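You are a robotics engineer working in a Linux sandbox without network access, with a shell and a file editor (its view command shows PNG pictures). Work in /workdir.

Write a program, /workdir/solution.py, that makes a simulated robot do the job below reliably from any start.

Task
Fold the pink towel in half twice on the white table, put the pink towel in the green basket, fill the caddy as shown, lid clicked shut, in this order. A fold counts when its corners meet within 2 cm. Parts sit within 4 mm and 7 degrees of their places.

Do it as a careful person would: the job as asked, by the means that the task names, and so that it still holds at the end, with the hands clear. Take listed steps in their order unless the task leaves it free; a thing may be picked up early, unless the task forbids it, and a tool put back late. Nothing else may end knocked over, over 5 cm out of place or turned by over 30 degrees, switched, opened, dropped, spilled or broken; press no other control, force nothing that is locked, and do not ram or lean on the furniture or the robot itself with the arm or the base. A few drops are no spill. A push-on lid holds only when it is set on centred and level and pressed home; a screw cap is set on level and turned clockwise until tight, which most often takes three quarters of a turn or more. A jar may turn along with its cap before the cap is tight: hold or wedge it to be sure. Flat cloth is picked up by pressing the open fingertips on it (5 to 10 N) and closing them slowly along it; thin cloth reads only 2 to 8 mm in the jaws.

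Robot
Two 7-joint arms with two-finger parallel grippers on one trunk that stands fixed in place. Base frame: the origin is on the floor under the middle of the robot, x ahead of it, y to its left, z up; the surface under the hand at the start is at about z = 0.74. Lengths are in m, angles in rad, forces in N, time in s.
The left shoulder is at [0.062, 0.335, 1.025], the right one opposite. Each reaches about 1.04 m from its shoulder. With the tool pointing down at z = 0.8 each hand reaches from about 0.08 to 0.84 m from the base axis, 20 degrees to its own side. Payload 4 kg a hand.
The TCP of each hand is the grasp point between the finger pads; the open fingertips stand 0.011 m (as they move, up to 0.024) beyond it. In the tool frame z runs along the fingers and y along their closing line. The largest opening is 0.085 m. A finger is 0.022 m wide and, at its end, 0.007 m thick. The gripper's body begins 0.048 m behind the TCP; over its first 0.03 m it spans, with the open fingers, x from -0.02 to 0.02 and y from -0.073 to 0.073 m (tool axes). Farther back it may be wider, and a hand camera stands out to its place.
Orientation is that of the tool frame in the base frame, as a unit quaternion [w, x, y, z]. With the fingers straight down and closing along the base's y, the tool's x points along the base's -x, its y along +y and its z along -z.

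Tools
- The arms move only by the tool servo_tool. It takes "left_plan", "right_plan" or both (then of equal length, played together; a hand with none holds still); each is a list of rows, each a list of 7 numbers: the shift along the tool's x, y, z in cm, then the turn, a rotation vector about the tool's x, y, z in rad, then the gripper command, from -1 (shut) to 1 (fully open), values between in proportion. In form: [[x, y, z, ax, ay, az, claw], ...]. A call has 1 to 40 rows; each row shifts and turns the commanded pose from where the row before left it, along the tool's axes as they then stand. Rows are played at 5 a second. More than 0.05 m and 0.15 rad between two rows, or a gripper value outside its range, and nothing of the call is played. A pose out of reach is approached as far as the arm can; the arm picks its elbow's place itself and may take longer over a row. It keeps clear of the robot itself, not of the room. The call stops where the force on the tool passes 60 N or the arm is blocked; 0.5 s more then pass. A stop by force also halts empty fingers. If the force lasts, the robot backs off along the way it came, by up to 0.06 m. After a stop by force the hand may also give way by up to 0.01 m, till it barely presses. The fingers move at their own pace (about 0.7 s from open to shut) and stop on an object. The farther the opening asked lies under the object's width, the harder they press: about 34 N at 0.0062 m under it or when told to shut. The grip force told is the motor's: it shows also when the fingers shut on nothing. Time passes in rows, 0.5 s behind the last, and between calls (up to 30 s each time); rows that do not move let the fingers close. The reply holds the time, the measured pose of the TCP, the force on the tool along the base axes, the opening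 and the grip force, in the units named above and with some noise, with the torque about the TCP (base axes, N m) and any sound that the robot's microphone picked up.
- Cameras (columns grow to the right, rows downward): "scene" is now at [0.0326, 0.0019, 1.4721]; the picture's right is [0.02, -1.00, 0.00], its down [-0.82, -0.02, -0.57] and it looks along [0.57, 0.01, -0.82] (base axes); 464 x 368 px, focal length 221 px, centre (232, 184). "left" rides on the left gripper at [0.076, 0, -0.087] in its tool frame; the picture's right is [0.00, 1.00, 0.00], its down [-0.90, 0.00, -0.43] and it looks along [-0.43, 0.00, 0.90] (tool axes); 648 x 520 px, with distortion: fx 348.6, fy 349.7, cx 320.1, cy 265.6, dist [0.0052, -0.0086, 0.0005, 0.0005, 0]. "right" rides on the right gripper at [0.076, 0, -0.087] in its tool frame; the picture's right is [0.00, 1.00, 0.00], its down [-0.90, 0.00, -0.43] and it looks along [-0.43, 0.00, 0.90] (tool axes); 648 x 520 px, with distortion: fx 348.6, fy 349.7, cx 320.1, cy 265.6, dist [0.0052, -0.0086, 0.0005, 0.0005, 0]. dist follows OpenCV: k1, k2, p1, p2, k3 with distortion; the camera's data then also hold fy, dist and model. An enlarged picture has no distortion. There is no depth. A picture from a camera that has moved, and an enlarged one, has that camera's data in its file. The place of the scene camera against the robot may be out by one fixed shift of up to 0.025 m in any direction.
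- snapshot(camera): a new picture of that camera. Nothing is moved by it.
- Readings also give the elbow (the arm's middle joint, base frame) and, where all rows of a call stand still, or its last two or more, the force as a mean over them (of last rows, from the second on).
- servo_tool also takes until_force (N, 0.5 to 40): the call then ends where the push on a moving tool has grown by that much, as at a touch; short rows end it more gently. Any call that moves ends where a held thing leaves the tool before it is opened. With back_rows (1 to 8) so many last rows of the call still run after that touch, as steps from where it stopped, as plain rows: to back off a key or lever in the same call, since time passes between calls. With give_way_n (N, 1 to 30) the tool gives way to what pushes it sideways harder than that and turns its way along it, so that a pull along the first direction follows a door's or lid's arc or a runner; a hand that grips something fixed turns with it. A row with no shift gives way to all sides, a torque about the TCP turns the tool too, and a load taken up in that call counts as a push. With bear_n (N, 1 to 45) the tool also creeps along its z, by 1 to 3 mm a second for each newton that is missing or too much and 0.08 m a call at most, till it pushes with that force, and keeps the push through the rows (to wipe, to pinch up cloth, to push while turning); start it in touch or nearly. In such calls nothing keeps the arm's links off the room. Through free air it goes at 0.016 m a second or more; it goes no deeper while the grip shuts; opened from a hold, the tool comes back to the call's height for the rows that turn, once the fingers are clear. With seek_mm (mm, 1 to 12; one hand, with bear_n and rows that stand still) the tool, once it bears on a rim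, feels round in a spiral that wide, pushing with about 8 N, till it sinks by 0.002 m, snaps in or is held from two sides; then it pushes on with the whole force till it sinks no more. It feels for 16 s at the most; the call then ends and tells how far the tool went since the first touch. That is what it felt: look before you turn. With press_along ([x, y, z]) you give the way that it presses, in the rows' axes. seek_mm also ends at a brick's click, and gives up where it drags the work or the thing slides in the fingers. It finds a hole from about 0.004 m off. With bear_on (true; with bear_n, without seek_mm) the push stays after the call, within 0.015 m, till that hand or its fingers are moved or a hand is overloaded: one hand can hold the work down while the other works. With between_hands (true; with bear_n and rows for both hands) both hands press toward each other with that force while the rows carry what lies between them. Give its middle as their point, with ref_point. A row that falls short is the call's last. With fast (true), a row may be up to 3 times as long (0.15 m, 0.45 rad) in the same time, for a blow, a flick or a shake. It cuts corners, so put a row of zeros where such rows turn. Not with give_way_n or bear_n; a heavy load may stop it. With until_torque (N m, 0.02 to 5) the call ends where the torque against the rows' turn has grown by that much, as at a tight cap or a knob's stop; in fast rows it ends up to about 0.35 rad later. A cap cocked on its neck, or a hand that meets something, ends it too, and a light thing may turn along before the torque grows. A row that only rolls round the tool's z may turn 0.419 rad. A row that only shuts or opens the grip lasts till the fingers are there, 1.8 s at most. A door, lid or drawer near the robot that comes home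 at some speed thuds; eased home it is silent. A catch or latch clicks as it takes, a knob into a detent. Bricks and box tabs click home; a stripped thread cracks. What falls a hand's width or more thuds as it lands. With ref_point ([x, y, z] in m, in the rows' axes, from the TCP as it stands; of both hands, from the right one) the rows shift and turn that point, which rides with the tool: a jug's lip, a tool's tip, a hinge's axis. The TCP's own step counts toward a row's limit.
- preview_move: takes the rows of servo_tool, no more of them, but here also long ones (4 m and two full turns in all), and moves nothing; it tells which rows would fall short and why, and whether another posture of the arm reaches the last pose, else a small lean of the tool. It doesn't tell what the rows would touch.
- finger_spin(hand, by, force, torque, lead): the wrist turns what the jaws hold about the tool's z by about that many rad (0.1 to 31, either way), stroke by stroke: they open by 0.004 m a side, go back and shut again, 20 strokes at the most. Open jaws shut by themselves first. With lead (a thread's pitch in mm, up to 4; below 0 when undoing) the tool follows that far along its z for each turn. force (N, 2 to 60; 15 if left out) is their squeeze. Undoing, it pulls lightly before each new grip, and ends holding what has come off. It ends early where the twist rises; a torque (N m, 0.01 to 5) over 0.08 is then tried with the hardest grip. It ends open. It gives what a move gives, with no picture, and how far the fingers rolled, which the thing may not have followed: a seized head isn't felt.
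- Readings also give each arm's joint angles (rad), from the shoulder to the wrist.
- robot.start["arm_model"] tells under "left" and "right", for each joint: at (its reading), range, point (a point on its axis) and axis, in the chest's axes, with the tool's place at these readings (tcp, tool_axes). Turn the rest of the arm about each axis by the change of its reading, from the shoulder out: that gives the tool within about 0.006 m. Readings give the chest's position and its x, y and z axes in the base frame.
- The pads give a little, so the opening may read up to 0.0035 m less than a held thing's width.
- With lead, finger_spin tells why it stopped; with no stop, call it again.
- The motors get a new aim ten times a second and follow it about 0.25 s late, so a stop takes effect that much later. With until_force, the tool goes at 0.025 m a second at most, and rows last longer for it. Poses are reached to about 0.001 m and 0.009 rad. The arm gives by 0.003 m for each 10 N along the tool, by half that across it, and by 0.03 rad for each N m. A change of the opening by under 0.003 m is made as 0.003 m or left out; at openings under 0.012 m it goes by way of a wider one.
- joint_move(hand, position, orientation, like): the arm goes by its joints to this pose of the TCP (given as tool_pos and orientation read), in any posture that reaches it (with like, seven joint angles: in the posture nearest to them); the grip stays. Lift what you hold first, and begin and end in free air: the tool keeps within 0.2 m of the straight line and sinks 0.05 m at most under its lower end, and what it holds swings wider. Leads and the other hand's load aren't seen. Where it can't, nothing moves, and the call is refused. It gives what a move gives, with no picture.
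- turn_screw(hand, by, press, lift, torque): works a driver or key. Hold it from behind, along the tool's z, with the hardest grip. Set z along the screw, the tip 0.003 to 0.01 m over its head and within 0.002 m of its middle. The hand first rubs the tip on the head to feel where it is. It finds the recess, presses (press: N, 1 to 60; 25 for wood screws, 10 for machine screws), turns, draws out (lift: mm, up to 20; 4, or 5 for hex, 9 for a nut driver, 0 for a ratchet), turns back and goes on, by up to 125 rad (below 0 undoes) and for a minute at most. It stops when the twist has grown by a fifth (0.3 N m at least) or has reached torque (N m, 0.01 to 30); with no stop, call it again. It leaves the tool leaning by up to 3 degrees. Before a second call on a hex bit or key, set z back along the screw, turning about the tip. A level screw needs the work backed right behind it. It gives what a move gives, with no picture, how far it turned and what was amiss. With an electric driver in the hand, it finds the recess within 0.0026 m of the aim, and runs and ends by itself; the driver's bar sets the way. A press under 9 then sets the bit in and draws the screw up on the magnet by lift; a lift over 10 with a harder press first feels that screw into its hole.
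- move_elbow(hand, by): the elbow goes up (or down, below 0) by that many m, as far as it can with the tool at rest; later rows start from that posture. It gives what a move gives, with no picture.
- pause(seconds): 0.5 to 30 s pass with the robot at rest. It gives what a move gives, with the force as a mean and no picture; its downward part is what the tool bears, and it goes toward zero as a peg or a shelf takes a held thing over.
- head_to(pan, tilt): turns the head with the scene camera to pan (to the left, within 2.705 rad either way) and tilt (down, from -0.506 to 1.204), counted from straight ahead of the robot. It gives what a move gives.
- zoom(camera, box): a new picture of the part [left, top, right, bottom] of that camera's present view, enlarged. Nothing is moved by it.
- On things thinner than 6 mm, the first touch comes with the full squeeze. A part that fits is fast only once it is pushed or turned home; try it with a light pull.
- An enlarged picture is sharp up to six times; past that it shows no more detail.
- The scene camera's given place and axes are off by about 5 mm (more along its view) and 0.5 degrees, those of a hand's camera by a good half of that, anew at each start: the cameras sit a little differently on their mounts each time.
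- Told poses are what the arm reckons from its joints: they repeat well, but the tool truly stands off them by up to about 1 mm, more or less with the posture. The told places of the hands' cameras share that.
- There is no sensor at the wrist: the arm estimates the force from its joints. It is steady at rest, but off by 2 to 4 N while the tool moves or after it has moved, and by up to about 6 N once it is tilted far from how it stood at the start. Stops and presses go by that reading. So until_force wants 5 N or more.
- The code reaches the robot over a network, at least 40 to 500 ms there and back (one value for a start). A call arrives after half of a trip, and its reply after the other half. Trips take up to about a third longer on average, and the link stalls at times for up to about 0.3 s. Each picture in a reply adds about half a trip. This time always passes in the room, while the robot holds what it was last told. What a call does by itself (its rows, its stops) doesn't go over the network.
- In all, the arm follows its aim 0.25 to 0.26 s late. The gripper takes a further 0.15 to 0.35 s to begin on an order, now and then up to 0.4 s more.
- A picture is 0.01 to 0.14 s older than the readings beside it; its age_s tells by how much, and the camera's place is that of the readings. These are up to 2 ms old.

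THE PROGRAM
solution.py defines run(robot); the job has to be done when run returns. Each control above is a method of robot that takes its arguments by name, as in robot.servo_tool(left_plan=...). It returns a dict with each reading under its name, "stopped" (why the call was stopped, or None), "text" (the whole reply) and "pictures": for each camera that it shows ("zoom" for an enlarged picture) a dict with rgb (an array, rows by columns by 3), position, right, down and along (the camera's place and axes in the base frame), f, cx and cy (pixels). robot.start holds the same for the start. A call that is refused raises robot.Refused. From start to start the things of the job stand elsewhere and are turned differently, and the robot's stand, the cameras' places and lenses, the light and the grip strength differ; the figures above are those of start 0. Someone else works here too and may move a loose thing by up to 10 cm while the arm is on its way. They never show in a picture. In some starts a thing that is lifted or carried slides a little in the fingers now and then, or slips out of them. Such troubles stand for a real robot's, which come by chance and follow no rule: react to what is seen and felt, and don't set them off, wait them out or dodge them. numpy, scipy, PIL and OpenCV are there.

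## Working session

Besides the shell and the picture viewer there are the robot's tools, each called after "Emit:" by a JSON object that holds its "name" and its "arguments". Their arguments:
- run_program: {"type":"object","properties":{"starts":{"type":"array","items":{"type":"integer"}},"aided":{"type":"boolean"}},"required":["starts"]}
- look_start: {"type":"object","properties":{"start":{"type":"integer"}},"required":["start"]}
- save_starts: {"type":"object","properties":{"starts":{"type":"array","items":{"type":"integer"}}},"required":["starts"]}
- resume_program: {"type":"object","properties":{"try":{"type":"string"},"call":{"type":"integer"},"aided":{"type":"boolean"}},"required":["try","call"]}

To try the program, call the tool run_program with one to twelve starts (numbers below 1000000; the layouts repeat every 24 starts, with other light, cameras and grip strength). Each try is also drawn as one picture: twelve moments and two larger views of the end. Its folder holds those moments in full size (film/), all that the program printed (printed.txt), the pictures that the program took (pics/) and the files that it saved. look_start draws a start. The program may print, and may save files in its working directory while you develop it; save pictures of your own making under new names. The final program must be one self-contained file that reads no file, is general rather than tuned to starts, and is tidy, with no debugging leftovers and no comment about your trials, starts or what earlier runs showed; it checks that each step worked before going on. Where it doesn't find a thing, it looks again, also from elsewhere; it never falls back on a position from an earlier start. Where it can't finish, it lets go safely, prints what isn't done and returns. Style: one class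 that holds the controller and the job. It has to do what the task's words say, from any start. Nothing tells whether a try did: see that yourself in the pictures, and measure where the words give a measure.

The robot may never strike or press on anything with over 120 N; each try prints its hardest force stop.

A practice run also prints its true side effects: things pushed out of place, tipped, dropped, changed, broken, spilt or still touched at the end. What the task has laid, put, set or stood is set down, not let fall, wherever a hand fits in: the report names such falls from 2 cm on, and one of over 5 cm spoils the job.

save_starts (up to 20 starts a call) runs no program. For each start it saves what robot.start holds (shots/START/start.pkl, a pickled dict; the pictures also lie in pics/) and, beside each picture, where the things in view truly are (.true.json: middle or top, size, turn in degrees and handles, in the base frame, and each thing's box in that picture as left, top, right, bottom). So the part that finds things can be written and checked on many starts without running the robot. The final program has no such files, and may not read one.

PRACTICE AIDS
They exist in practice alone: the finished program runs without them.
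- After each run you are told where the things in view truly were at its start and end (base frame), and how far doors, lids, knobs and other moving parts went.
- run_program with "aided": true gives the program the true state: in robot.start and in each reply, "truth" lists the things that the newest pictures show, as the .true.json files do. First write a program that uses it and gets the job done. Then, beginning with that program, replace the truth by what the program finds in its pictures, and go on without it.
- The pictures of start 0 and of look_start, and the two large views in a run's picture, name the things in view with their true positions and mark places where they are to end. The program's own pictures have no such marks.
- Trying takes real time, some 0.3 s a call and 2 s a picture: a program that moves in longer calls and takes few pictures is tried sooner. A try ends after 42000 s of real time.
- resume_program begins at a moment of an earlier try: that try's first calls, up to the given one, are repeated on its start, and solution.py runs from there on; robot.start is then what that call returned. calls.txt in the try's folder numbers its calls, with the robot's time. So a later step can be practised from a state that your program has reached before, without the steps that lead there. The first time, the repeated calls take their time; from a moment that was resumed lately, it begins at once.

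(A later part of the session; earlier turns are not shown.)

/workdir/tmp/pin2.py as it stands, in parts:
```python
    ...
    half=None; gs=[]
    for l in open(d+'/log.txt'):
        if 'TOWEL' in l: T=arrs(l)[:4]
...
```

```bash
cd /workdir; cat src/b3_see.py src/c_motion.py
```

```text
def remounted(picture, mount):
    """The picture with its camera shifted and turned, in the camera's own axes."""
    axes = camera_axes(picture)
    right, down, along = turn(mount[3:]) @ axes
    return {**picture, "position": picture["position"] + mount[:3] @ axes, "right": right, "down": down, "along": along}


def prepared(picture):
    """The picture, smoothed and with the light's colour taken out, and with nothing hidden yet."""
    raw = cv2.GaussianBlur(picture["rgb"].astype(np.float32), (0, 0), 0.8)
    some = raw[::4, ::4].reshape(-1, 3)
    grey = some[(some.max(1) > 70) & (some.max(1) < 250) & (some.min(1) > 0.68 * some.max(1))]
    cast = np.median(grey / grey.mean(1, keepdims=True), 0) if len(grey) > 100 else np.ones(3)
    burnt = np.clip((raw - 235) / 18, 0, 1)
    balanced = np.minimum(raw / cast + burnt * np.maximum(raw - raw / cast, 0), 255).astype(np.float32)
    return {**picture, "position": np.array(picture["position"], float), "smooth": raw, "tints": {},
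            "hsv": cv2.cvtColor(balanced / 255, cv2.COLOR_RGB2HSV), "open": np.ones(raw.shape[:2], np.float32)}


def tint(picture, colour):
    """How surely each pixel has a colour, from 0 to 1."""
    if colour not in picture["tints"]:
        first, last, palest, deepest = COLOURS[colour]
        hue, saturation, value = np.moveaxis(picture["hsv"], 2, 0)
        off = np.abs(wrap(hue - (first + last) / 2, 360)) - (last - first) / 2
        palest = palest * (1 - 0.55 * np.clip((value - 0.94) / 0.05, 0, 1))
        margin = np.minimum.reduce([-off / 5, (saturation - palest) / 0.08, (deepest - saturation) / 0.08,
                                    (saturation * value - 0.035) / 0.03])
        picture["tints"][colour] = np.clip(0.5 + margin, 0, 1).astype(np.float32)
    return picture["tints"][colour]


def placed(pose, points):
    return pose[0] + np.asarray(points, float) @ pose[1].T


def composed(pose, other):
    return placed(pose, other[0]), pose[1] @ other[1]


def inverse(pose):
    return -pose[0] @ pose[1], pose[1].T


def standing(xy, z, yaw):
    return at(xy, z), turn([0, 0, yaw])


def shadow(picture, bodies, margin=0):
    """The pixels that convex bodies (points of the base frame) cover."""
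    mask = np.zeros(picture["open"].shape, np.uint8)
    for body in bodies:
        pixels = project(picture, body)
        pixels = pixels[pixels[:, 0] > -5000]
        if len(pixels) > 2:
            hull = cv2.convexHull(np.round(pixels * 8).astype(np.int32))
            cv2.fillConvexPoly(mask, hull, 1, shift=3)
            if margin:
                cv2.polylines(mask, [hull], True, 1, 2 * margin, shift=3)
    return mask > 0


def hidden(picture, bodies, margin=4):
    return {**picture, "open": picture["open"] * ~shadow(picture, bodies, margin)}


def fingertip(opening):
    """How far the fingertips stand beyond the TCP."""
    return 0.011 + 0.92 * (math.sqrt(0.05714 ** 2 - (opening / 2 - 0.0049) ** 2) - 0.04304)


def block(xs, ys, zs):
    return np.array([(x, y, z) for x in xs for y in ys for z in zs], float)


def fingers(opening):
    """The gripper as convex bodies in the tool frame."""
    inner, tip = opening / 2, fingertip(opening)
    bodies = [block((-0.02, 0.02), (-0.04, 0.04), (-0.11, -0.069))]
    for side in (1, -1):
        bodies.append(block((-0.0115, 0.0115), (side * inner, side * (inner + 0.0145)), (tip - 0.04, tip)))
        bodies.append(np.vstack([block((-0.014, 0.014), (side * inner, side * (inner + 0.03)), [tip - 0.045]),
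                                 block((-0.02, 0.02), (side * 0.006, side * 0.075), [-0.085]),
                                 block((-0.014, 0.014), [side * (inner + 0.038)], [tip - 0.07])]))
    return bodies


def lattice(middle, half, cell):
    """The points of a level grid; its first index runs along x."""
    steps = [np.arange(-h, h + cell / 2, cell) for h in np.broadcast_to(half, 2)]
    return np.stack(np.meshgrid(middle[0] + steps[0], middle[1] + steps[1], indexing="ij"), -1)


def laid_out(picture, image, grid, z):
    """An image's values where the grid's points lie at a height."""
    return sample(image, project(picture, np.dstack([grid, np.full(grid.shape[:2], z)])))


def best_votes(grid, yaws, ballots, count):
    """The best places and yaws; ballots(yaw) gives maps over the grid, each with the offset at which it is read."""
    cell = grid[1, 0, 0] - grid[0, 0, 0]
    rows, columns = grid.shape[:2]
    best, best_yaw = np.full((rows, columns), -np.inf), np.zeros((rows, columns))
    for yaw in yaws:
        total = np.zeros((rows, columns), np.float32)
        for image, offset in ballots(yaw):
            i, j = (int(round(v / cell)) for v in offset[:2])
            if abs(i) < rows and abs(j) < columns:
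                total[max(-i, 0):rows - max(i, 0), max(-j, 0):columns - max(j, 0)] += \
                    image[max(i, 0):rows - max(-i, 0), max(j, 0):columns - max(-j, 0)]
        best_yaw[total > best] = yaw
        best = np.maximum(best, total)
    found = []
    for _ in range(count):
        peak = np.unravel_index(np.argmax(cv2.GaussianBlur(best, (0, 0), 0.6)), best.shape)
        found.append((grid[peak], best_yaw[peak], best[peak]))
        best = np.where(np.linalg.norm(grid - grid[peak], axis=2) < 0.025, 0, best)
    return found


def strongest_steps(picture, pixels, normals, reach, weigh):
    """For each pixel, how far along its normal the picture has an edge, and whether it has one at all."""
    steps = np.arange(-reach - 3, reach + 3.1, 0.5)
    lines = pixels[:, None] + steps[:, None] * normals[:, None]
    values = sample(picture["smooth"], lines)
    slope = np.linalg.norm(np.gradient(values, axis=1), axis=2)
    seen = ndimage.minimum_filter1d(sample(picture["open"], lines), 9, axis=1) > 0.99
    score = weigh(lines, values, slope) * seen * (slope >= ndimage.maximum_filter1d(slope, 3, axis=1))
    peak = 6 + np.argmax((score * np.exp(-0.7 * (steps / reach) ** 2))[:, 6:-6], axis=1)
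    index = np.arange(len(pixels))
    before, here, after = (slope[index, peak + k] for k in (-1, 0, 1))
    fraction = np.clip((after - before) / np.maximum(2 * (2 * here - before - after), 1e-6), -0.5, 0.5)
    return steps[peak] + 0.5 * fraction, score[index, peak] > 1, seen[:, len(steps) // 2]


def part_matches(part, picture, pose, reach):
    """Points on the part's outline, their normals in the picture, and where the picture has that edge."""
    points, normals = [], []
    for piece in part.pieces:
        pixels = project(picture, placed(pose, piece))
        ring = cv2.convexHull(pixels.astype(np.float32), returnPoints=False)[:, 0]
        sides = np.roll(pixels[ring], -1, 0) - pixels[ring]
        lengths = np.linalg.norm(sides, axis=1)
        ends = np.cumsum(lengths)
        along = np.linspace(0, ends[-1], int(np.clip(ends[-1] / 4, 12, 160)), endpoint=False)
        side = np.minimum(np.searchsorted(ends, along, side="right"), len(ring) - 1)
        share = ((ends[side] - along) / np.maximum(lengths[side], 1e-6))[:, None]
        points.append(share * piece[ring[side]] + (1 - share) * piece[np.roll(ring, -1)[side]])
        normals.append(sides[side, ::-1] * [1, -1] / np.maximum(lengths[side, None], 1e-6))
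    points, normals = np.vstack(points), np.vstack(normals)
    pixels = project(picture, placed(pose, points))

    def weigh(lines, values, slope):
        own = sample(tint(picture, part.colour), lines)
        return slope * np.clip(np.roll(own, 4, 1) - np.roll(own, -5, 1) - 0.25, 0, 1)

    off, found, seen = strongest_steps(picture, pixels, normals, reach, weigh)
    free = placed(pose, points)[:, 2] > (TABLE_Z + 0.046) * abs(part.nestle)
    return points, normals, pixels + off[:, None] * normals, found & free, seen & free


def caddy_matches(picture, pose, reach):
    """Points on the edges of the caddy's top, their normals in the picture, and where the picture has that edge."""
    points, ways, hole = CADDY_EDGES
    pixels = project(picture, placed(pose, points))
    sides = project(picture, placed(pose, points + 0.001 * np.cross(UP, ways))) - pixels
    normals = sides[:, ::-1] * [-1, 1] / np.maximum(np.linalg.norm(sides, axis=1, keepdims=True), 1e-6)

    def weigh(lines, values, slope):
        light = np.log(values.mean(2) + 20)
        fall = np.roll(light, 2, 1) - np.roll(light, -2, 1)
        _, saturation, value = np.moveaxis(sample(picture["hsv"], lines), 2, 0)
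        plain = ndimage.maximum_filter1d(saturation * np.minimum(value / 0.4, 1), 11, axis=1) < 0.3
        return plain * np.sqrt(np.clip(np.where(hole[:, None], fall, np.abs(fall)) / 0.03, 0, 9))

    off, found, seen = strongest_steps(picture, pixels, normals, reach, weigh)
    return points, normals, pixels + off[:, None] * normals, found, seen


def fitted(pictures, matches, pose, doubt, pivot=None, mount_doubt=(0,) * 6, reaches=(10, 6, 3, 3)):
    """Moves a body till its edges lie on those of the pictures.

    doubt is how far the body may be off in each of three shifts and three turns about the pivot (a pose), and
    mount_doubt the same for the camera on its mount. Gives the pose, the mount, the share of the edge points in
    view that fit, and their number.
    """
    centre, frame = pivot or (pose[0], np.eye(3))
    doubt = np.array([*doubt, *mount_doubt], float)
    free = doubt > 0

    def guess(values):
        change = np.zeros(12)
        change[free] = values * doubt[free]
        swing = turn(frame @ change[3:6])
        return ((centre + frame @ change[:3] + swing @ (pose[0] - centre), swing @ pose[1]), change[6:],
                [remounted(picture, change[6:]) for picture in pictures] if free[6:].any() else pictures)

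    def misses(values, edges):
        moved, _, views = guess(values)
        return np.concatenate([np.sum((project(view, placed(moved, points[found])) - pixels[found]) * normals[found], 1)
                               for view, (points, normals, pixels, found, _) in zip(views, edges)])

    values = np.zeros(free.sum())
    for reach in reaches:
        moved, _, views = guess(values)
        edges = [matches(view, moved, reach) for view in views]
        for _ in range(4):
            miss = misses(values, edges)
            slopes = np.column_stack([(misses(values + 0.01 * step, edges) - miss) / 0.01 for step in np.eye(len(values))])
            weighted = slopes.T * 0.5 / (1 + (miss / (0.25 * reach)) ** 2)
            values = values - np.linalg.solve(weighted @ slopes + np.eye(len(values)), weighted @ miss + values)
    good = int(np.sum(np.abs(misses(values, edges)) < 1.3))
    return (*guess(values)[:2], good / max(sum(edge[4].sum() for edge in edges), 1), good)


def part_fit(part, pictures, pose, doubt, **options):
    return fitted(pictures, lambda *arguments: part_matches(part, *arguments), pose, doubt, **options)


def likeness(part, pictures, pose):
    """How much more of the part's colour lies within its outline than just outside of it, from 0 to about 1."""
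    inside, outside, area, rim = 0.0, 0.0, 0.0, 0.0
    for picture in pictures:
        bodies = [placed(pose, piece) for piece in part.pieces]
        body = shadow(picture, bodies) * picture["open"]
        ring = (shadow(picture, bodies, 7) & ~shadow(picture, bodies, 2)) * picture["open"]
        own = tint(picture, part.colour)
        inside, outside = inside + np.sum(body * own), outside + np.sum(ring * own)
        area, rim = area + body.sum(), rim + ring.sum()
    return min(inside / max(area, 150) / part.cover, 1.1) - 2 * outside / max(rim, 1)


def find_part(part, pictures, middle, half, foot=TRAY_Z, rest=np.eye(3)):
    """The pose of a part that stands (or rests as given) near a place, and how well the pictures bear it out."""
    core = np.array(part.core) @ rest.T
    grid = lattice(middle, np.add(half, np.abs(core[:, :2]).max() + 0.01), 0.003)
    maps = {}
    for z in np.unique(core[:, 2].round(3)):
        seen = sum(laid_out(picture, picture["open"], grid, foot + z) for picture in pictures)
        own = sum(laid_out(picture, tint(picture, part.colour) * picture["open"], grid, foot + z) for picture in pictures)
        maps[z] = cv2.GaussianBlur((own / (seen + 0.3)).astype(np.float32), (0, 0), 0.7)
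    span = 2 * math.pi if rest[2, 2] < 0.5 else math.pi * (part.turns > 0 and part is not PARTS["brush"])

    def ballots(yaw):
        return [(maps[point[2].round(3)], point) for point in core @ turn([0, 0, yaw]).T]

    sway = 0.02 if part.turns == 1 else 0.0
    found = [(None, 0.0)]
    for xy, yaw, votes in best_votes(grid, np.arange(0, span + 0.01, math.pi / 18), ballots, 4):
        if votes > 0.15 * len(core):
            pose = part_fit(part, pictures, (at(xy, foot), turn([0, 0, yaw]) @ rest),
                            (0.004, 0.004, 0.002, sway, sway, 0.2 * (span > 0)), reaches=(8, 5, 3))[0]
            found.append((pose, likeness(part, pictures, pose)))
    return max(found, key=lambda candidate: candidate[1])


def find_caddy(pictures, middle, half, filled=()):
    """The pose of the caddy near a place, the share of its edge points in view that fit, and their number."""
    grid = lattice(middle, np.add(half, 0.13), 0.0025)
    falls = np.zeros((16, *grid.shape[:2]), np.float32)
    for picture in pictures:
        light = cv2.GaussianBlur(laid_out(picture, np.log(picture["smooth"].mean(2) + 20), grid, TABLE_Z + CADDY[2]),
                                 (0, 0), 0.6)
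        plain = picture["open"] * (picture["hsv"][..., 1] * np.minimum(picture["hsv"][..., 2] / 0.4, 1) < 0.3)
        plain = cv2.erode(laid_out(picture, plain.astype(np.float32), grid, TABLE_Z + CADDY[2]), np.ones((3, 3))) > 0.9
        along_x, along_y = np.gradient(-light)
        strength = plain * np.minimum(np.hypot(along_x, along_y) / 0.05, 1)
        for k in range(16):
            falls[k] += strength * np.maximum(np.cos(np.arctan2(along_y, along_x) - k * math.pi / 8), 0) ** 8
    falls = np.array([cv2.dilate(fall, np.ones((3, 3))) for fall in falls / len(pictures)])
    either = 0.5 * np.maximum(falls, np.roll(falls, 8, 0))
    contents = [(8 * np.mean([laid_out(picture, tint(picture, part.colour), grid, TABLE_Z + part.seat + z)
                              for picture in pictures], 0) / len(part.core), at(part.place, 0) + [x, y, 0])
                for part in (PARTS[key] for key in filled) for x, y, z in part.core]
    points, ways, hole = (values[::2] for values in CADDY_EDGES)

    def ballots(yaw):
        swing = turn([0, 0, yaw])
        bins = np.round((np.arctan2(ways[:, 1], ways[:, 0]) + yaw) * 8 / math.pi).astype(int) % 16
        return ([((falls if deep else either)[k], swing @ point) for point, k, deep in zip(points, bins, hole)]
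                + [(image, swing @ point) for image, point in contents])

    found = []
    for xy, yaw, _ in best_votes(grid, np.radians(np.arange(0, 360, 3)), ballots, 3):
        pose = standing(xy, TABLE_Z, yaw)
        found.append(caddy_fit(pictures, pose, filled))
    return max(found, key=lambda candidate: candidate[1] * candidate[2])


def seated(part, caddy):
    return placed(caddy, at(part.place, part.seat)), caddy[1]


def caddy_fit(pictures, pose, filled=(), reaches=(8, 5, 3, 3)):
    contents = [placed(seated(PARTS[key], pose), piece) for key in filled for piece in PARTS[key].pieces]
    pose, _, share, count = fitted([hidden(picture, contents) for picture in pictures], caddy_matches, pose,
                                   (0.005, 0.005, 0.0015, 0, 0, 0.05), reaches=reaches)
    return pose, share, count


def columns(points):
    """Points, thinned out, with those that lie under them."""
    points = np.unique(np.round(points / 0.002), axis=0) * 0.002
    points = points[np.append(np.diff(points[:, :2], axis=0).any(1), True)]
    return np.vstack([points - drop * UP for drop in np.arange(0, points[:, 2].max() - TABLE_Z, 0.015)])


def room(place, axes, opening, points):
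    """How far the gripper in a pose, with its camera and wrist, is from points."""
    x, y, z = ((points - place) @ axes).T
    inner, tip = opening / 2, fingertip(opening)
    tiers = [(-0.0115, 0.0115, inner + 0.0145, tip), (-0.014, 0.014, inner + 0.03, tip - 0.04),
             (-0.02, 0.02, inner + 0.04, -0.048), (-0.04, 0.1, 0.04, -0.07), (-0.07, 0.09, 0.05, -0.12)]
    return min(np.maximum.reduce([back - x, x - front, np.abs(y) - side, z - end]).min()
               for back, front, side, end in tiers)


class Job:
    """The controller of both arms and the job that they do. A step that didn't work raises RuntimeError."""

    def __init__(self, robot):
        self.robot = robot
        self.state = dict(robot.start)
        self.opening = {hand: FULL_OPENING for hand in HANDS}
        self.shoulder = {hand: np.array([0.06, 0.33 * SIDE[hand], self.state["chest position"][2]]) for hand in HANDS}
        self.mount = {hand: np.zeros(6) for hand in HANDS}
        self.scene = self.view = prepared(robot.start["pictures"]["scene"])
        self.scene_shift, self.scene_errors = np.zeros(2), []
        self.basket = self.tray = self.caddy = self.lane = self.caddy_spot = self.stack = None
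        self.loose, self.filled, self.heard = {}, [], ""
        self.facing = {hand: 0.0 for hand in HANDS}
        self.bite = {hand: 0.0 for hand in HANDS}

    # ------------------------------------------------------------------ motion

    def call(self, name, **arguments):
        reply = getattr(self.robot, name)(**arguments)
        self.state.update(reply)
        self.heard += str(reply.get("heard", ""))
        return reply

    def pose(self, hand):
        w, x, y, z = self.state[hand + "_orientation"]
        return np.array(self.state[hand + "_tool_pos"]), Rotation.from_quat([x, y, z, w]).as_matrix()

    def gap(self, hand):
        return self.state[hand + "_opening"]

    def tips(self, hand):
        return placed(self.pose(hand), [0, 0, fingertip(self.gap(hand))])

    def wrist(self, hand, place, axes):
        """Where the wrist lies from the shoulder in a pose."""
        return place - WRIST_TO_TCP * axes[:, 2] - self.shoulder[hand]

    def posture(self, hand, place, axes):
        """The joint angles that come nearest to a pose with the elbow up, and how far it is out of reach."""
        wrist = self.wrist(hand, place, axes)
        span, outward = np.linalg.norm(wrist), unit(wrist[:2])
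        bend = math.acos(np.clip((span ** 2 - UPPER_ARM ** 2 - FOREARM ** 2) / (2 * UPPER_ARM * FOREARM), -1, 1))
        lift = math.acos(wrist[2] / span) - math.atan2(FOREARM * math.sin(bend), UPPER_ARM + FOREARM * math.cos(bend))
        forearm = at(outward * math.sin(lift + bend), math.cos(lift + bend))
        yaw, lean = yaw_and_lean(axes)
        angles = [-SIDE[hand] * heading(wrist), lift, 0.0, bend, 0.0, math.pi - lift - bend - lean @ outward,
                  -SIDE[hand] * wrap(yaw - heading(wrist))]
        return angles, max(span - WRIST_SPAN[1], WRIST_SPAN[0] - span,
                           0.2 * (math.acos(forearm @ axes[:, 2]) - WRIST_BEND))

    def roll(self, hand, place, axes):
        """How far the last joint is from the middle of its range in a pose."""
        return -SIDE[hand] * self.posture(hand, place, axes)[0][6]

    def reaching(self, hand, tips, yaw, lean=(0.0, 0.0), opening=0.0, along=None):
        """A waypoint with the fingertips at a place, leant no more than the arm needs to get there."""
        along = unit((tips - self.shoulder[hand])[:2]) if along is None else along
        options = []
        for extra in sorted(np.arange(-0.8, 0.81, 0.025), key=abs):
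            axes = tool_axes(yaw, lean + extra * along)
            place = tips - fingertip(opening) * axes[:, 2]
            options.append((self.posture(hand, place, axes)[1], (place, axes, opening)))
            if options[-1][0] <= 0:
                break
        return min(options, key=lambda option: option[0])[1]

    def leg(self, hand, start, goal, roll):
        """Poses between two poses, as a function of 0..1, turning the way that the wrist allows."""
        (yaw0, lean0), (yaw1, lean1) = yaw_and_lean(start[1]), yaw_and_lean(goal[1])
        swing = wrap(yaw1 - yaw0)
        end_roll = roll + swing + wrap(self.roll(hand, *goal) - self.roll(hand, *start) - swing)
        if abs(end_roll) > math.pi and abs(swing) > 0.5:
            swing -= math.copysign(2 * math.pi, end_roll)
            end_roll = wrap(end_roll)

        def between(s):
            return (start[0] + s * (goal[0] - start[0]), tool_axes(yaw0 + s * swing, lean0 + s * (lean1 - lean0)))

        return between, math.hypot(swing, np.linalg.norm(lean1 - lean0)), end_roll

    def rows(self, paths, step):
        """Each hand's servo rows through its waypoints, the waypoint that each row is bound for, and the last places."""
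        plans, bound = {hand: [] for hand in paths}, []
        now = {hand: (*self.pose(hand), self.opening[hand]) for hand in paths}
        roll = {hand: -SIDE[hand] * self.state[hand + "_joint angles"][6] for hand in paths}
        for number, waypoints in enumerate(zip(*paths.values())):
            legs, count = {}, 1
            for hand, waypoint in zip(paths, waypoints):
                goal = [old if new is None else new for old, new in zip(now[hand], waypoint)]
                between, angle, roll[hand] = self.leg(hand, now[hand][:2], goal[:2], roll[hand])
                count = max(count, math.ceil(np.linalg.norm(goal[0] - now[hand][0]) / step), math.ceil(angle / 0.14))
                legs[hand] = between, now[hand][2], goal[2]
                now[hand] = goal
            bound += [number] * count
            for hand, (between, first, last) in legs.items():
                for i in range(count):
                    (place, axes), (next_place, next_axes) = between(i / count), between((i + 1) / count)
                    plans[hand].append([*(100 * axes.T @ (next_place - place)), *turn_vector(axes.T @ next_axes),
                                        claw(first + (last - first) * (i + 1) / count)])
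        return plans, bound, {hand: goal[0] for hand, goal in now.items()}

    def follow(self, paths, step=0.04, rest=0, resumes=6, **options):
        """Leads the hands through their waypoints (place, axes, opening; None keeps a value); tells of a stop.

        A stop for a thing that left the tool doesn't count while the fingers still have something between them.
        """
        plans, bound, ends = self.rows(paths, step)
        for plan in plans.values():
            plan += [[0.0] * 6 + plan[-1][6:]] * rest
        for first in range(0, len(bound) + rest, 40):
            part = {hand: np.array(plan[first:first + 40]).tolist() for hand, plan in plans.items()}
            reply = self.call("servo_tool", **{hand + "_plan": plan for hand, plan in part.items()}, **options)
            row = re.search(r"row (\d+)", reply["stopped"] or "")
            row = max(int(row[1]) - 1, 0) if row else -1
            for hand, plan in part.items():
                self.opening[hand] = (plan[min(row, len(plan) - 1)][6] + 1) / 2 * FULL_OPENING
            if reply["stopped"] or "out of reach" in reply["text"]:
                break
        if resumes and "left the tool" in (reply["stopped"] or "") and min(map(self.gap, paths)) > HELD_GAP:
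            number = bound[min(first + max(row, 0), len(bound) - 1)]
            return self.follow({hand: path[number:] for hand, path in paths.items()}, step, rest, resumes - 1, **options)
        short = any(np.linalg.norm(self.pose(hand)[0] - ends[hand]) > 0.025 for hand in paths)
        if "left" in paths:
            self.tuck_elbow("left")
        return reply["stopped"] or ("a hand fell short" if short else None)

    def tuck_elbow(self, hand):
        """Brings an elbow that has wandered outward back up."""
        wrist = self.wrist(hand, *self.pose(hand))
        elbow = np.array(self.state[hand + "_elbow"]) - self.shoulder[hand]
        if SIDE[hand] * elbow[:2] @ across(unit(wrist[:2])) > 0.04 and SIDE[hand] * elbow[1] > 0.01:
            self.call("move_elbow", hand=hand, by=0.05)

    def move(self, hand, place=None, axes=None, opening=None, **options):
        return self.follow({hand: [(place, axes, opening)]}, **options)

    def shift(self, hand, by, **options):
        return self.move(hand, self.pose(hand)[0] + by, **options)

    def rise(self, *hands):
        """Takes the hands straight up to the height at which they travel."""
        if any(self.tips(hand)[2] < TRAVEL_Z - 0.02 for hand in hands):
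            self.follow({hand: [self.reaching(hand, at(self.tips(hand), max(self.tips(hand)[2], TRAVEL_Z)),
                                              *yaw_and_lean(self.pose(hand)[1]), self.opening[hand])]
                         for hand in hands}, step=0.048)

    def swing(self, hand, place, axes, opening=None):
        """Takes an empty hand up and by its joints over a pose, which also puts its elbow up."""
        self.rise(hand)
        tips = place + fingertip(self.opening[hand]) * axes[:, 2]
        place, axes, _ = self.reaching(hand, at(tips, max(tips[2], TRAVEL_Z)), *yaw_and_lean(axes), self.opening[hand])
        x, y, z, w = Rotation.from_matrix(axes).as_quat()
        try:
            self.call("joint_move", hand=hand, position=place.tolist(), orientation=[float(v) for v in (w, x, y, z)],
                      like=[float(v) for v in self.posture(hand, place, axes)[0]])
        except self.robot.Refused:
            self.move(hand, place, axes)
        if opening is not None and abs(opening - self.opening[hand]) > 0.001:
            self.move(hand, opening=opening)

    def park(self, *hands):
        """Takes empty hands out of the scene camera's view of the table's middle."""
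        self.rise(*hands)
        for hand in hands:
            aside = -0.33 if hand == "right" else 0.3 if self.basket is None else np.clip(self.basket[0][1], 0.25, 0.5)
            if np.linalg.norm(self.pose(hand)[0] - [0.38, aside, 1.08]) > 0.02:
                self.swing(hand, np.array([0.38, aside, 1.08]), tool_axes(0))
```

```bash
cd /workdir; grep -h -H -E "## (fold1|fold2|basket)" runs/07[0-9]_start*/log.txt | sed 's/runs\///; s/\/log.txt//' | cut -c1-220
```

```text
070_start21:[2 345s r6]  ## fold1 D-A [5 -8 4] C-B [0 -9 12] AB 255
070_start21:[23 413s r667]  ## fold2 gap 0.0853 A [42 -99 -172] A-D [14 10 -6]=17 B-C [22 -58 0]=62 B-A [-9 -10 -3]=13 C-D [-17 58 -9]=60 spread 62
070_start21:[43 461s r1239]  ## basket gap 0.0853 A [87 -23 -151] A-D [12 13 -5]=18 B-C [59 -11 1]=60 B-A [-7 -13 -2]=15 C-D [-54 11 -8]=55 spread 66
071_start21:[2 345s r5]  ## fold1 D-A [5 -8 4] C-B [0 -9 12] AB 255
071_start21:[24 415s r500]  ## fold2 gap 0.0853 A [30 -111 -172] A-D [11 -4 -7]=12 B-C [51 -54 0]=74 B-A [-7 -4 -4]=8 C-D [-47 46 -11]=66 spread 77
072_start21:[2 345s r5]  ## fold1 D-A [5 -8 4] C-B [0 -9 12] AB 255
072_start21:[14 381s r184]  ## fold1 D-A [-7 -5 4] C-B [-9 -1 11] AB 254
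072_start21:[40 456s r804]  ## fold2 gap 0.0853 A [44 -114 -169] A-D [16 9 -5]=18 B-C [9 3 5]=9 B-A [-5 5 -5]=7 C-D [2 11 -15]=11 spread 18
073_start0:[220 620s r3990]  ## fold1 D-A [-1 -8 4] C-B [-3 -4 6] AB 254
073_start0:[242 693s r4392]  ## fold2 gap 0.0852 A [50 -108 -165] A-D [18 11 -2]=21 B-C [16 5 5]=17 B-A [-6 -4 -8]=7 C-D [-4 2 -15]=4 spread 24
073_start0:[266 752s r4816]  ## basket gap 0.0852 A [-2 -60 -90] A-D [18 12 1]=22 B-C [12 3 16]=12 B-A [-6 -2 -7]=6 C-D [0 7 -22]=7 spread 22
073_start13:[157 432s r2543]  ## fold1 D-A [-3 -6 3] C-B [-5 -6 11] AB 254
073_start13:[175 494s r2882]  ## fold2 gap 0.0848 A [90 -48 -180] A-D [29 19 -11]=35 B-C [10 7 5]=12 B-A [-28 -18 5]=33 C-D [-9 -6 -11]=11 spread 45
073_start13:[297 880s r5467]  ## fold1 D-A [-12 9 9] C-B [-14 15 12] AB 252
073_start13:[319 955s r5948]  ## fold2 gap 0.0852 A [52 -112 -165] A-D [31 11 -3]=33 B-C [12 -10 1]=16 B-A [-4 -5 -14]=6 C-D [15 16 -18]=22 spread 33
073_start13:[343 1013s r6427]  ## basket gap 0.0852 A [-4 -70 -104] A-D [25 12 -9]=28 B-C [17 -6 0]=18 B-A [-5 -6 -10]=8 C-D [3 12 -19]=12 spread 28
073_start17:[146 370s r2522]  ## fold1 D-A [-6 -8 2] C-B [-8 2 11] AB 253
073_start17:[172 452s r2936]  ## fold2 gap 0.0851 A [51 -106 -171] A-D [25 13 -4]=28 B-C [15 6 5]=16 B-A [-7 -3 -4]=8 C-D [3 4 -13]=5 spread 28
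073_start17:[196 502s r3295]  ## basket gap 0.0851 A [-1 -51 -103] A-D [24 20 0]=31 B-C [11 1 4]=11 B-A [-4 -1 -7]=4 C-D [9 18 -11]=20 spread 31
073_start18:[227 576s r3287]  ## fold1 D-A [-5 -6 12] C-B [-4 -7 6] AB 254
073_start18:[252 660s r3815]  ## fold2 gap 0.0852 A [45 -111 -168] A-D [16 6 -11]=17 B-C [14 10 6]=17 B-A [-2 1 -6]=2 C-D [0 -3 -23]=3 spread 18
073_start18:[284 734s r4480]  ## basket gap 0.0852 A [-3 -66 -105] A-D [14 10 -12]=17 B-C [15 13 1]=20 B-A [-6 -1 -7]=6 C-D [-7 -4 -20]=8 spread 25
073_start22:[113 296s r2136]  ## fold1 D-A [-4 -3 5] C-B [-4 -3 11] AB 257
073_start22:[135 366s r2488]  ## fold2 gap 0.0848 A [44 -110 -167] A-D [15 10 -6]=18 B-C [8 4 6]=9 B-A [-5 -8 -6]=9 C-D [2 -2 -18]=3 spread 18
073_start22:[159 423s r2857]  ## basket gap 0.0852 A [-3 -66 -97] A-D [15 9 -4]=17 B-C [12 8 9]=14 B-A [-4 -5 -6]=6 C-D [-1 -4 -19]=4 spread 21
075_start21:[2 344s r3]  ## fold1 D-A [5 -8 4] C-B [0 -9 12] AB 255
075_start21:[14 380s r166]  ## fold1 D-A [-7 -6 4] C-B [-9 -1 11] AB 255
075_start21:[39 453s r695]  ## fold2 gap 0.0853 A [44 -108 -169] A-D [37 19 2]=42 B-C [9 1 6]=9 B-A [-2 4 -5]=4 C-D [26 22 -9]=34 spread 42
076_start21:[14 380s r227]  ## fold1 D-A [-7 -6 4] C-B [-9 -1 11] AB 254
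076_start21:[36 449s r915]  ## fold2 gap 0.0853 A [49 -104 -170] A-D [22 16 -2]=27 B-C [12 6 5]=13 B-A [-4 -2 -5]=4 C-D [6 8 -12]=10 spread 27
```

```bash
cd /workdir; ls runs/072_start21/my runs/073_start*/my runs/076_start21/my | grep -E "peek|corner_view" | grep png; cat dev/dbg.py
```

```text
044_corner_view.png
246_corner_view.png
248_peek.png
266_corner_view.png
268_peek.png
323_corner_view.png
325_peek.png
343_corner_view.png
345_peek.png
176_corner_view.png
178_peek.png
196_corner_view.png
198_peek.png
256_corner_view.png
258_peek.png
284_corner_view.png
286_peek.png
139_corner_view.png
141_peek.png
159_corner_view.png
161_peek.png
072_corner_view.png
074_peek.png
099_corner_view.png
101_peek.png


import os, time, pickle, sys, traceback
LAYOUTS=np.array([[0.473, 0.22, 0.521, -0.319], [0.479, 0.34, 0.529, -0.356], [0.424, 0.423, 0.453, -0.273], [0.515, 0.506, 0.549, -0.132], [0.473, 0.264, 0.532, -0.273], [0.392, 0.378, 0.427, -0.282], [0.507, 0.388, 0.559, -0.274], [0.416, 0.31, 0.47, -0.32], [0.522, 0.251, 0.573, -0.357], [0.505, 0.333, 0.561, -0.355], [0.456, 0.418, 0.503, -0.248], [0.463, 0.36, 0.52, -0.316], [0.409, 0.326, 0.462, -0.325], [0.516, 0.428, 0.586, -0.244], [0.489, 0.419, 0.509, -0.261], [0.416, 0.336, 0.494, -0.355], [0.527, 0.295, 0.544, -0.336], [0.41, 0.602, 0.479, -0.041], [0.526, 0.603, 0.554, 0.016], [0.451, 0.39, 0.517, -0.307], [0.462, 0.342, 0.523, -0.31], [0.527, 0.315, 0.56, -0.353], [0.53, 0.296, 0.573, -0.362], [0.386, 0.478, 0.422, -0.144]])

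NAMES={'dish':'blue soap dish','soap':'yellow soap','lid':'soap dish lid','mug':'red tooth mug','tube':'toothpaste tube','comb':'wooden comb','brush':'orange toothbrush','caddy':'wash caddy'}
HT={'dish':.0195,'soap':.027,'lid':.023,'mug':.088,'tube':.124,'comb':.15,'brush':.178,'caddy':.036}
def fmt(v):
    if isinstance(v,SimpleNamespace): return '<'+' '.join(k+'='+fmt(x) for k,x in vars(v).items() if k in('tip','angle','flaw','inward','space','neighbour'))+'>'
    if isinstance(v,dict): return '{'+' '.join('%s:%s'%(k,fmt(x)) for k,x in list(v.items())[:4])+'}' if 'rgb' not in v else 'pic'
    if isinstance(v,(list,tuple)): return '('+' '.join(fmt(x) for x in v[:5])+')'
    if isinstance(v,np.ndarray): return '['+' '.join('%.4g'%round(x,4) for x in v.ravel())+']' if v.size<=6 else 'A'
    if isinstance(v,float): return '%.4g'%v
    return 'f' if callable(v) else str(v)
class Dev(Job):
    def __init__(s,robot):
        s.t0=time.time(); s.calls=0; s.logf=open('log.txt','w'); s.depth=0; s.known={}; s.state=dict(robot.start)
        if 'scene' not in robot.start.get('pictures',{}): robot.start['pictures']=robot.snapshot(camera='scene')['pictures']; s.calls=1
        super().__init__(robot); s.note(robot.start)
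        for h in HANDS:
            if s.state[h+'_opening']<0.083: s.opening[h]=0. if s.state[h+'_gripper_force']>3 else s.state[h+'_opening']
        try:
            v=[*s.known['green basket']['centre'][:2],*s.known['grey toiletries tray']['centre'][:2]]; s.layout=int(np.argmin(np.linalg.norm(LAYOUTS-v,axis=1)))
        except KeyError: s.layout=-1
    def note(s,r):
        for t in r.get('truth') or []:
            if 'centre' in t: s.known[t['name']]={**t,'call':s.calls}
    def log(s,*a):
        print('[%d %.0fs r%.0f]'%(s.calls,s.state['time'],time.time()-s.t0),' '*s.depth,*[fmt(x) for x in a],file=s.logf,flush=True)
    def T(s,key):
        t=s.known.get(NAMES.get(key,key)); return t if t and t['call']>=s.calls-1 else None
    def err(s,key,pose):
        t=s.T(key)
        if t is None or pose is None: return 'n/a'
        c=placed(pose,[0,-0.0025*(key=='brush'),HT[key]/2])
        return 'err%s yaw%.0f tilt%.1f/%d'%(fmt(((c-t['centre'])*1000).round(1)),math.degrees(wrap(heading(pose[1][:,0])-math.radians(t['yaw']),math.pi)),math.degrees(math.acos(min(pose[1][2,2],1))),t['tilt'])
    def call(s,name,**k):
        s.calls+=1; r=super().call(name,**k); s.note(r)
        if name in ('snapshot','zoom'):
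            f=sys._getframe(1)
            while f.f_code.co_name in('picture','look','overview','wrapped','<listcomp>','<dictcomp>','see_towel'): f=f.f_back
            p=r['pictures']['zoom' if name=='zoom' else k['camera']]; os.makedirs('my',exist_ok=True); n='my/%03d_%s'%(s.calls,f.f_code.co_name)
            cv2.imwrite(n+'.png',p['rgb'][:,:,::-1]); pickle.dump(({a:v for a,v in p.items() if a!='rgb'},r.get('truth'),{h:s.pose(h) for h in HANDS},k['camera']),open(n+'.pkl','wb'))
            t=s.T('pink towel')
            if t and not s.filled and s.caddy is None and t['call']==s.calls: s.log('TOWEL',' '.join(fmt(np.array(c)) for c in t['own_corners']),'open',t.get('lies_open'),'top',t.get('top_z'),'SPREAD',max(math.dist(a[:2],b[:2]) for a in t['own_corners'] for b in t['own_corners']))
        else:
            with open('moves.pkl','ab') as f: pickle.dump((s.calls,name,k,None,{a:b for a,b in r.items() if a not in ('pictures','truth')}),f)
        extra=[l for l in r['text'].split('\n') if not l.startswith(('left_','right_','chest','head','time','taken','left joints allow','right joints allow','stops so far','hardest press')) and 'cx and cy' not in l]
        if extra: s.log('>',name,' | '.join(e[:110] for e in extra))
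        return r
    def snap(s,tag=None):
        if s.lane is not None: s.overview(s.lane.middle,0.3)
def traced(name,after=None):
    f=getattr(Job,name)
    def wrapped(s,*a,**k):
        if not after: s.log(name,*[x for x in a if not isinstance(x,tuple)])
        s.depth+=1
        try: r=f(s,*a,**k)
        except Exception as e: s.depth-=1; s.log('!!',name,repr(e)); raise
        s.depth-=1
        if after: s.log(name,*after(s,r,*a,**k))
        return r
    setattr(Dev,name,wrapped)
for n in 'fold turn_round survey clear_lane set_aside move_caddy pick insert press_lid fill lift_towel opposite_corner lift_by hang_anew spread_out hang_and_lay put_in_basket slide_basket hands_free let_go'.split(): traced(n)
traced('find_basket',lambda s,r,*a:(s.basket,s.T('green basket') and s.T('green basket')['centre']))
traced('mark_lane',lambda s,r:(s.lane.left,s.lane.right,s.lane.front,s.lane.middle))
traced('find_parts',lambda s,r,*a:('missing',r,'; '.join(k+' '+s.err(k,p) for k,p in s.loose.items())))
traced('seen',lambda s,r,key,*a:(key,s.err(key,r)))
traced('best_grip',lambda s,r,key:(key,r))
traced('close_in',lambda s,r,key,a:(key,a,'->',r,s.tips('right')))
traced('still_there',lambda s,r,key,p,b:(key,r,s.err(key,p)))
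traced('measure_caddy',lambda s,r:(s.err('caddy',s.caddy),s.mount['right']*1000))
traced('in_hand',lambda s,r,key,h:(key,'held',r[0][0],'same' if r[0] is h else '','gap',s.gap('right'),s.err(key,composed(s.pose('right'),r[0])),'| caddy',s.err('caddy',s.caddy),'| foot',composed(s.pose('right'),r[0])[0][2]-TABLE_Z))
traced('check_seat',lambda s,r,key,b:(key,s.err(key,seated(PARTS[key],s.caddy))))
traced('take_corners',lambda s,r,c,*a,**k:('gaps',[s.gap(h) for h in c],'bite',[s.bite[h] for h in c],'shift',s.scene_shift))
traced('seen_anew',lambda s,r,h,c,z:(h,c.tip,'->',r))
traced('gather',lambda s,r,hands,w:([s.gap(h) for h in hands],[s.tips(h) for h in hands]))
traced('carry',lambda s,r,w,*a:([s.gap(h) for h in w[0]],[s.tips(h) for h in w[0]]))
traced('near_corners',lambda s,r,*a:(r,))
traced('trail',lambda s,r,l:(l,'true',np.sort(np.linalg.norm(np.array(s.known['pink towel']['own_corners'])-s.tips('left'),axis=1)).round(3)))
traced('upper_corner',lambda s,r:(r,))
traced('rectangle',lambda s,r,*a:(list(r),'sides',np.linalg.norm(r-np.roll(r,1,0),axis=1)))
traced('check_corners',lambda s,r,*a:(r,))
def guarded(s,f):
    try: f()
    except Exception as e: s.log('END',traceback.format_exc()); print('END',repr(e))
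```

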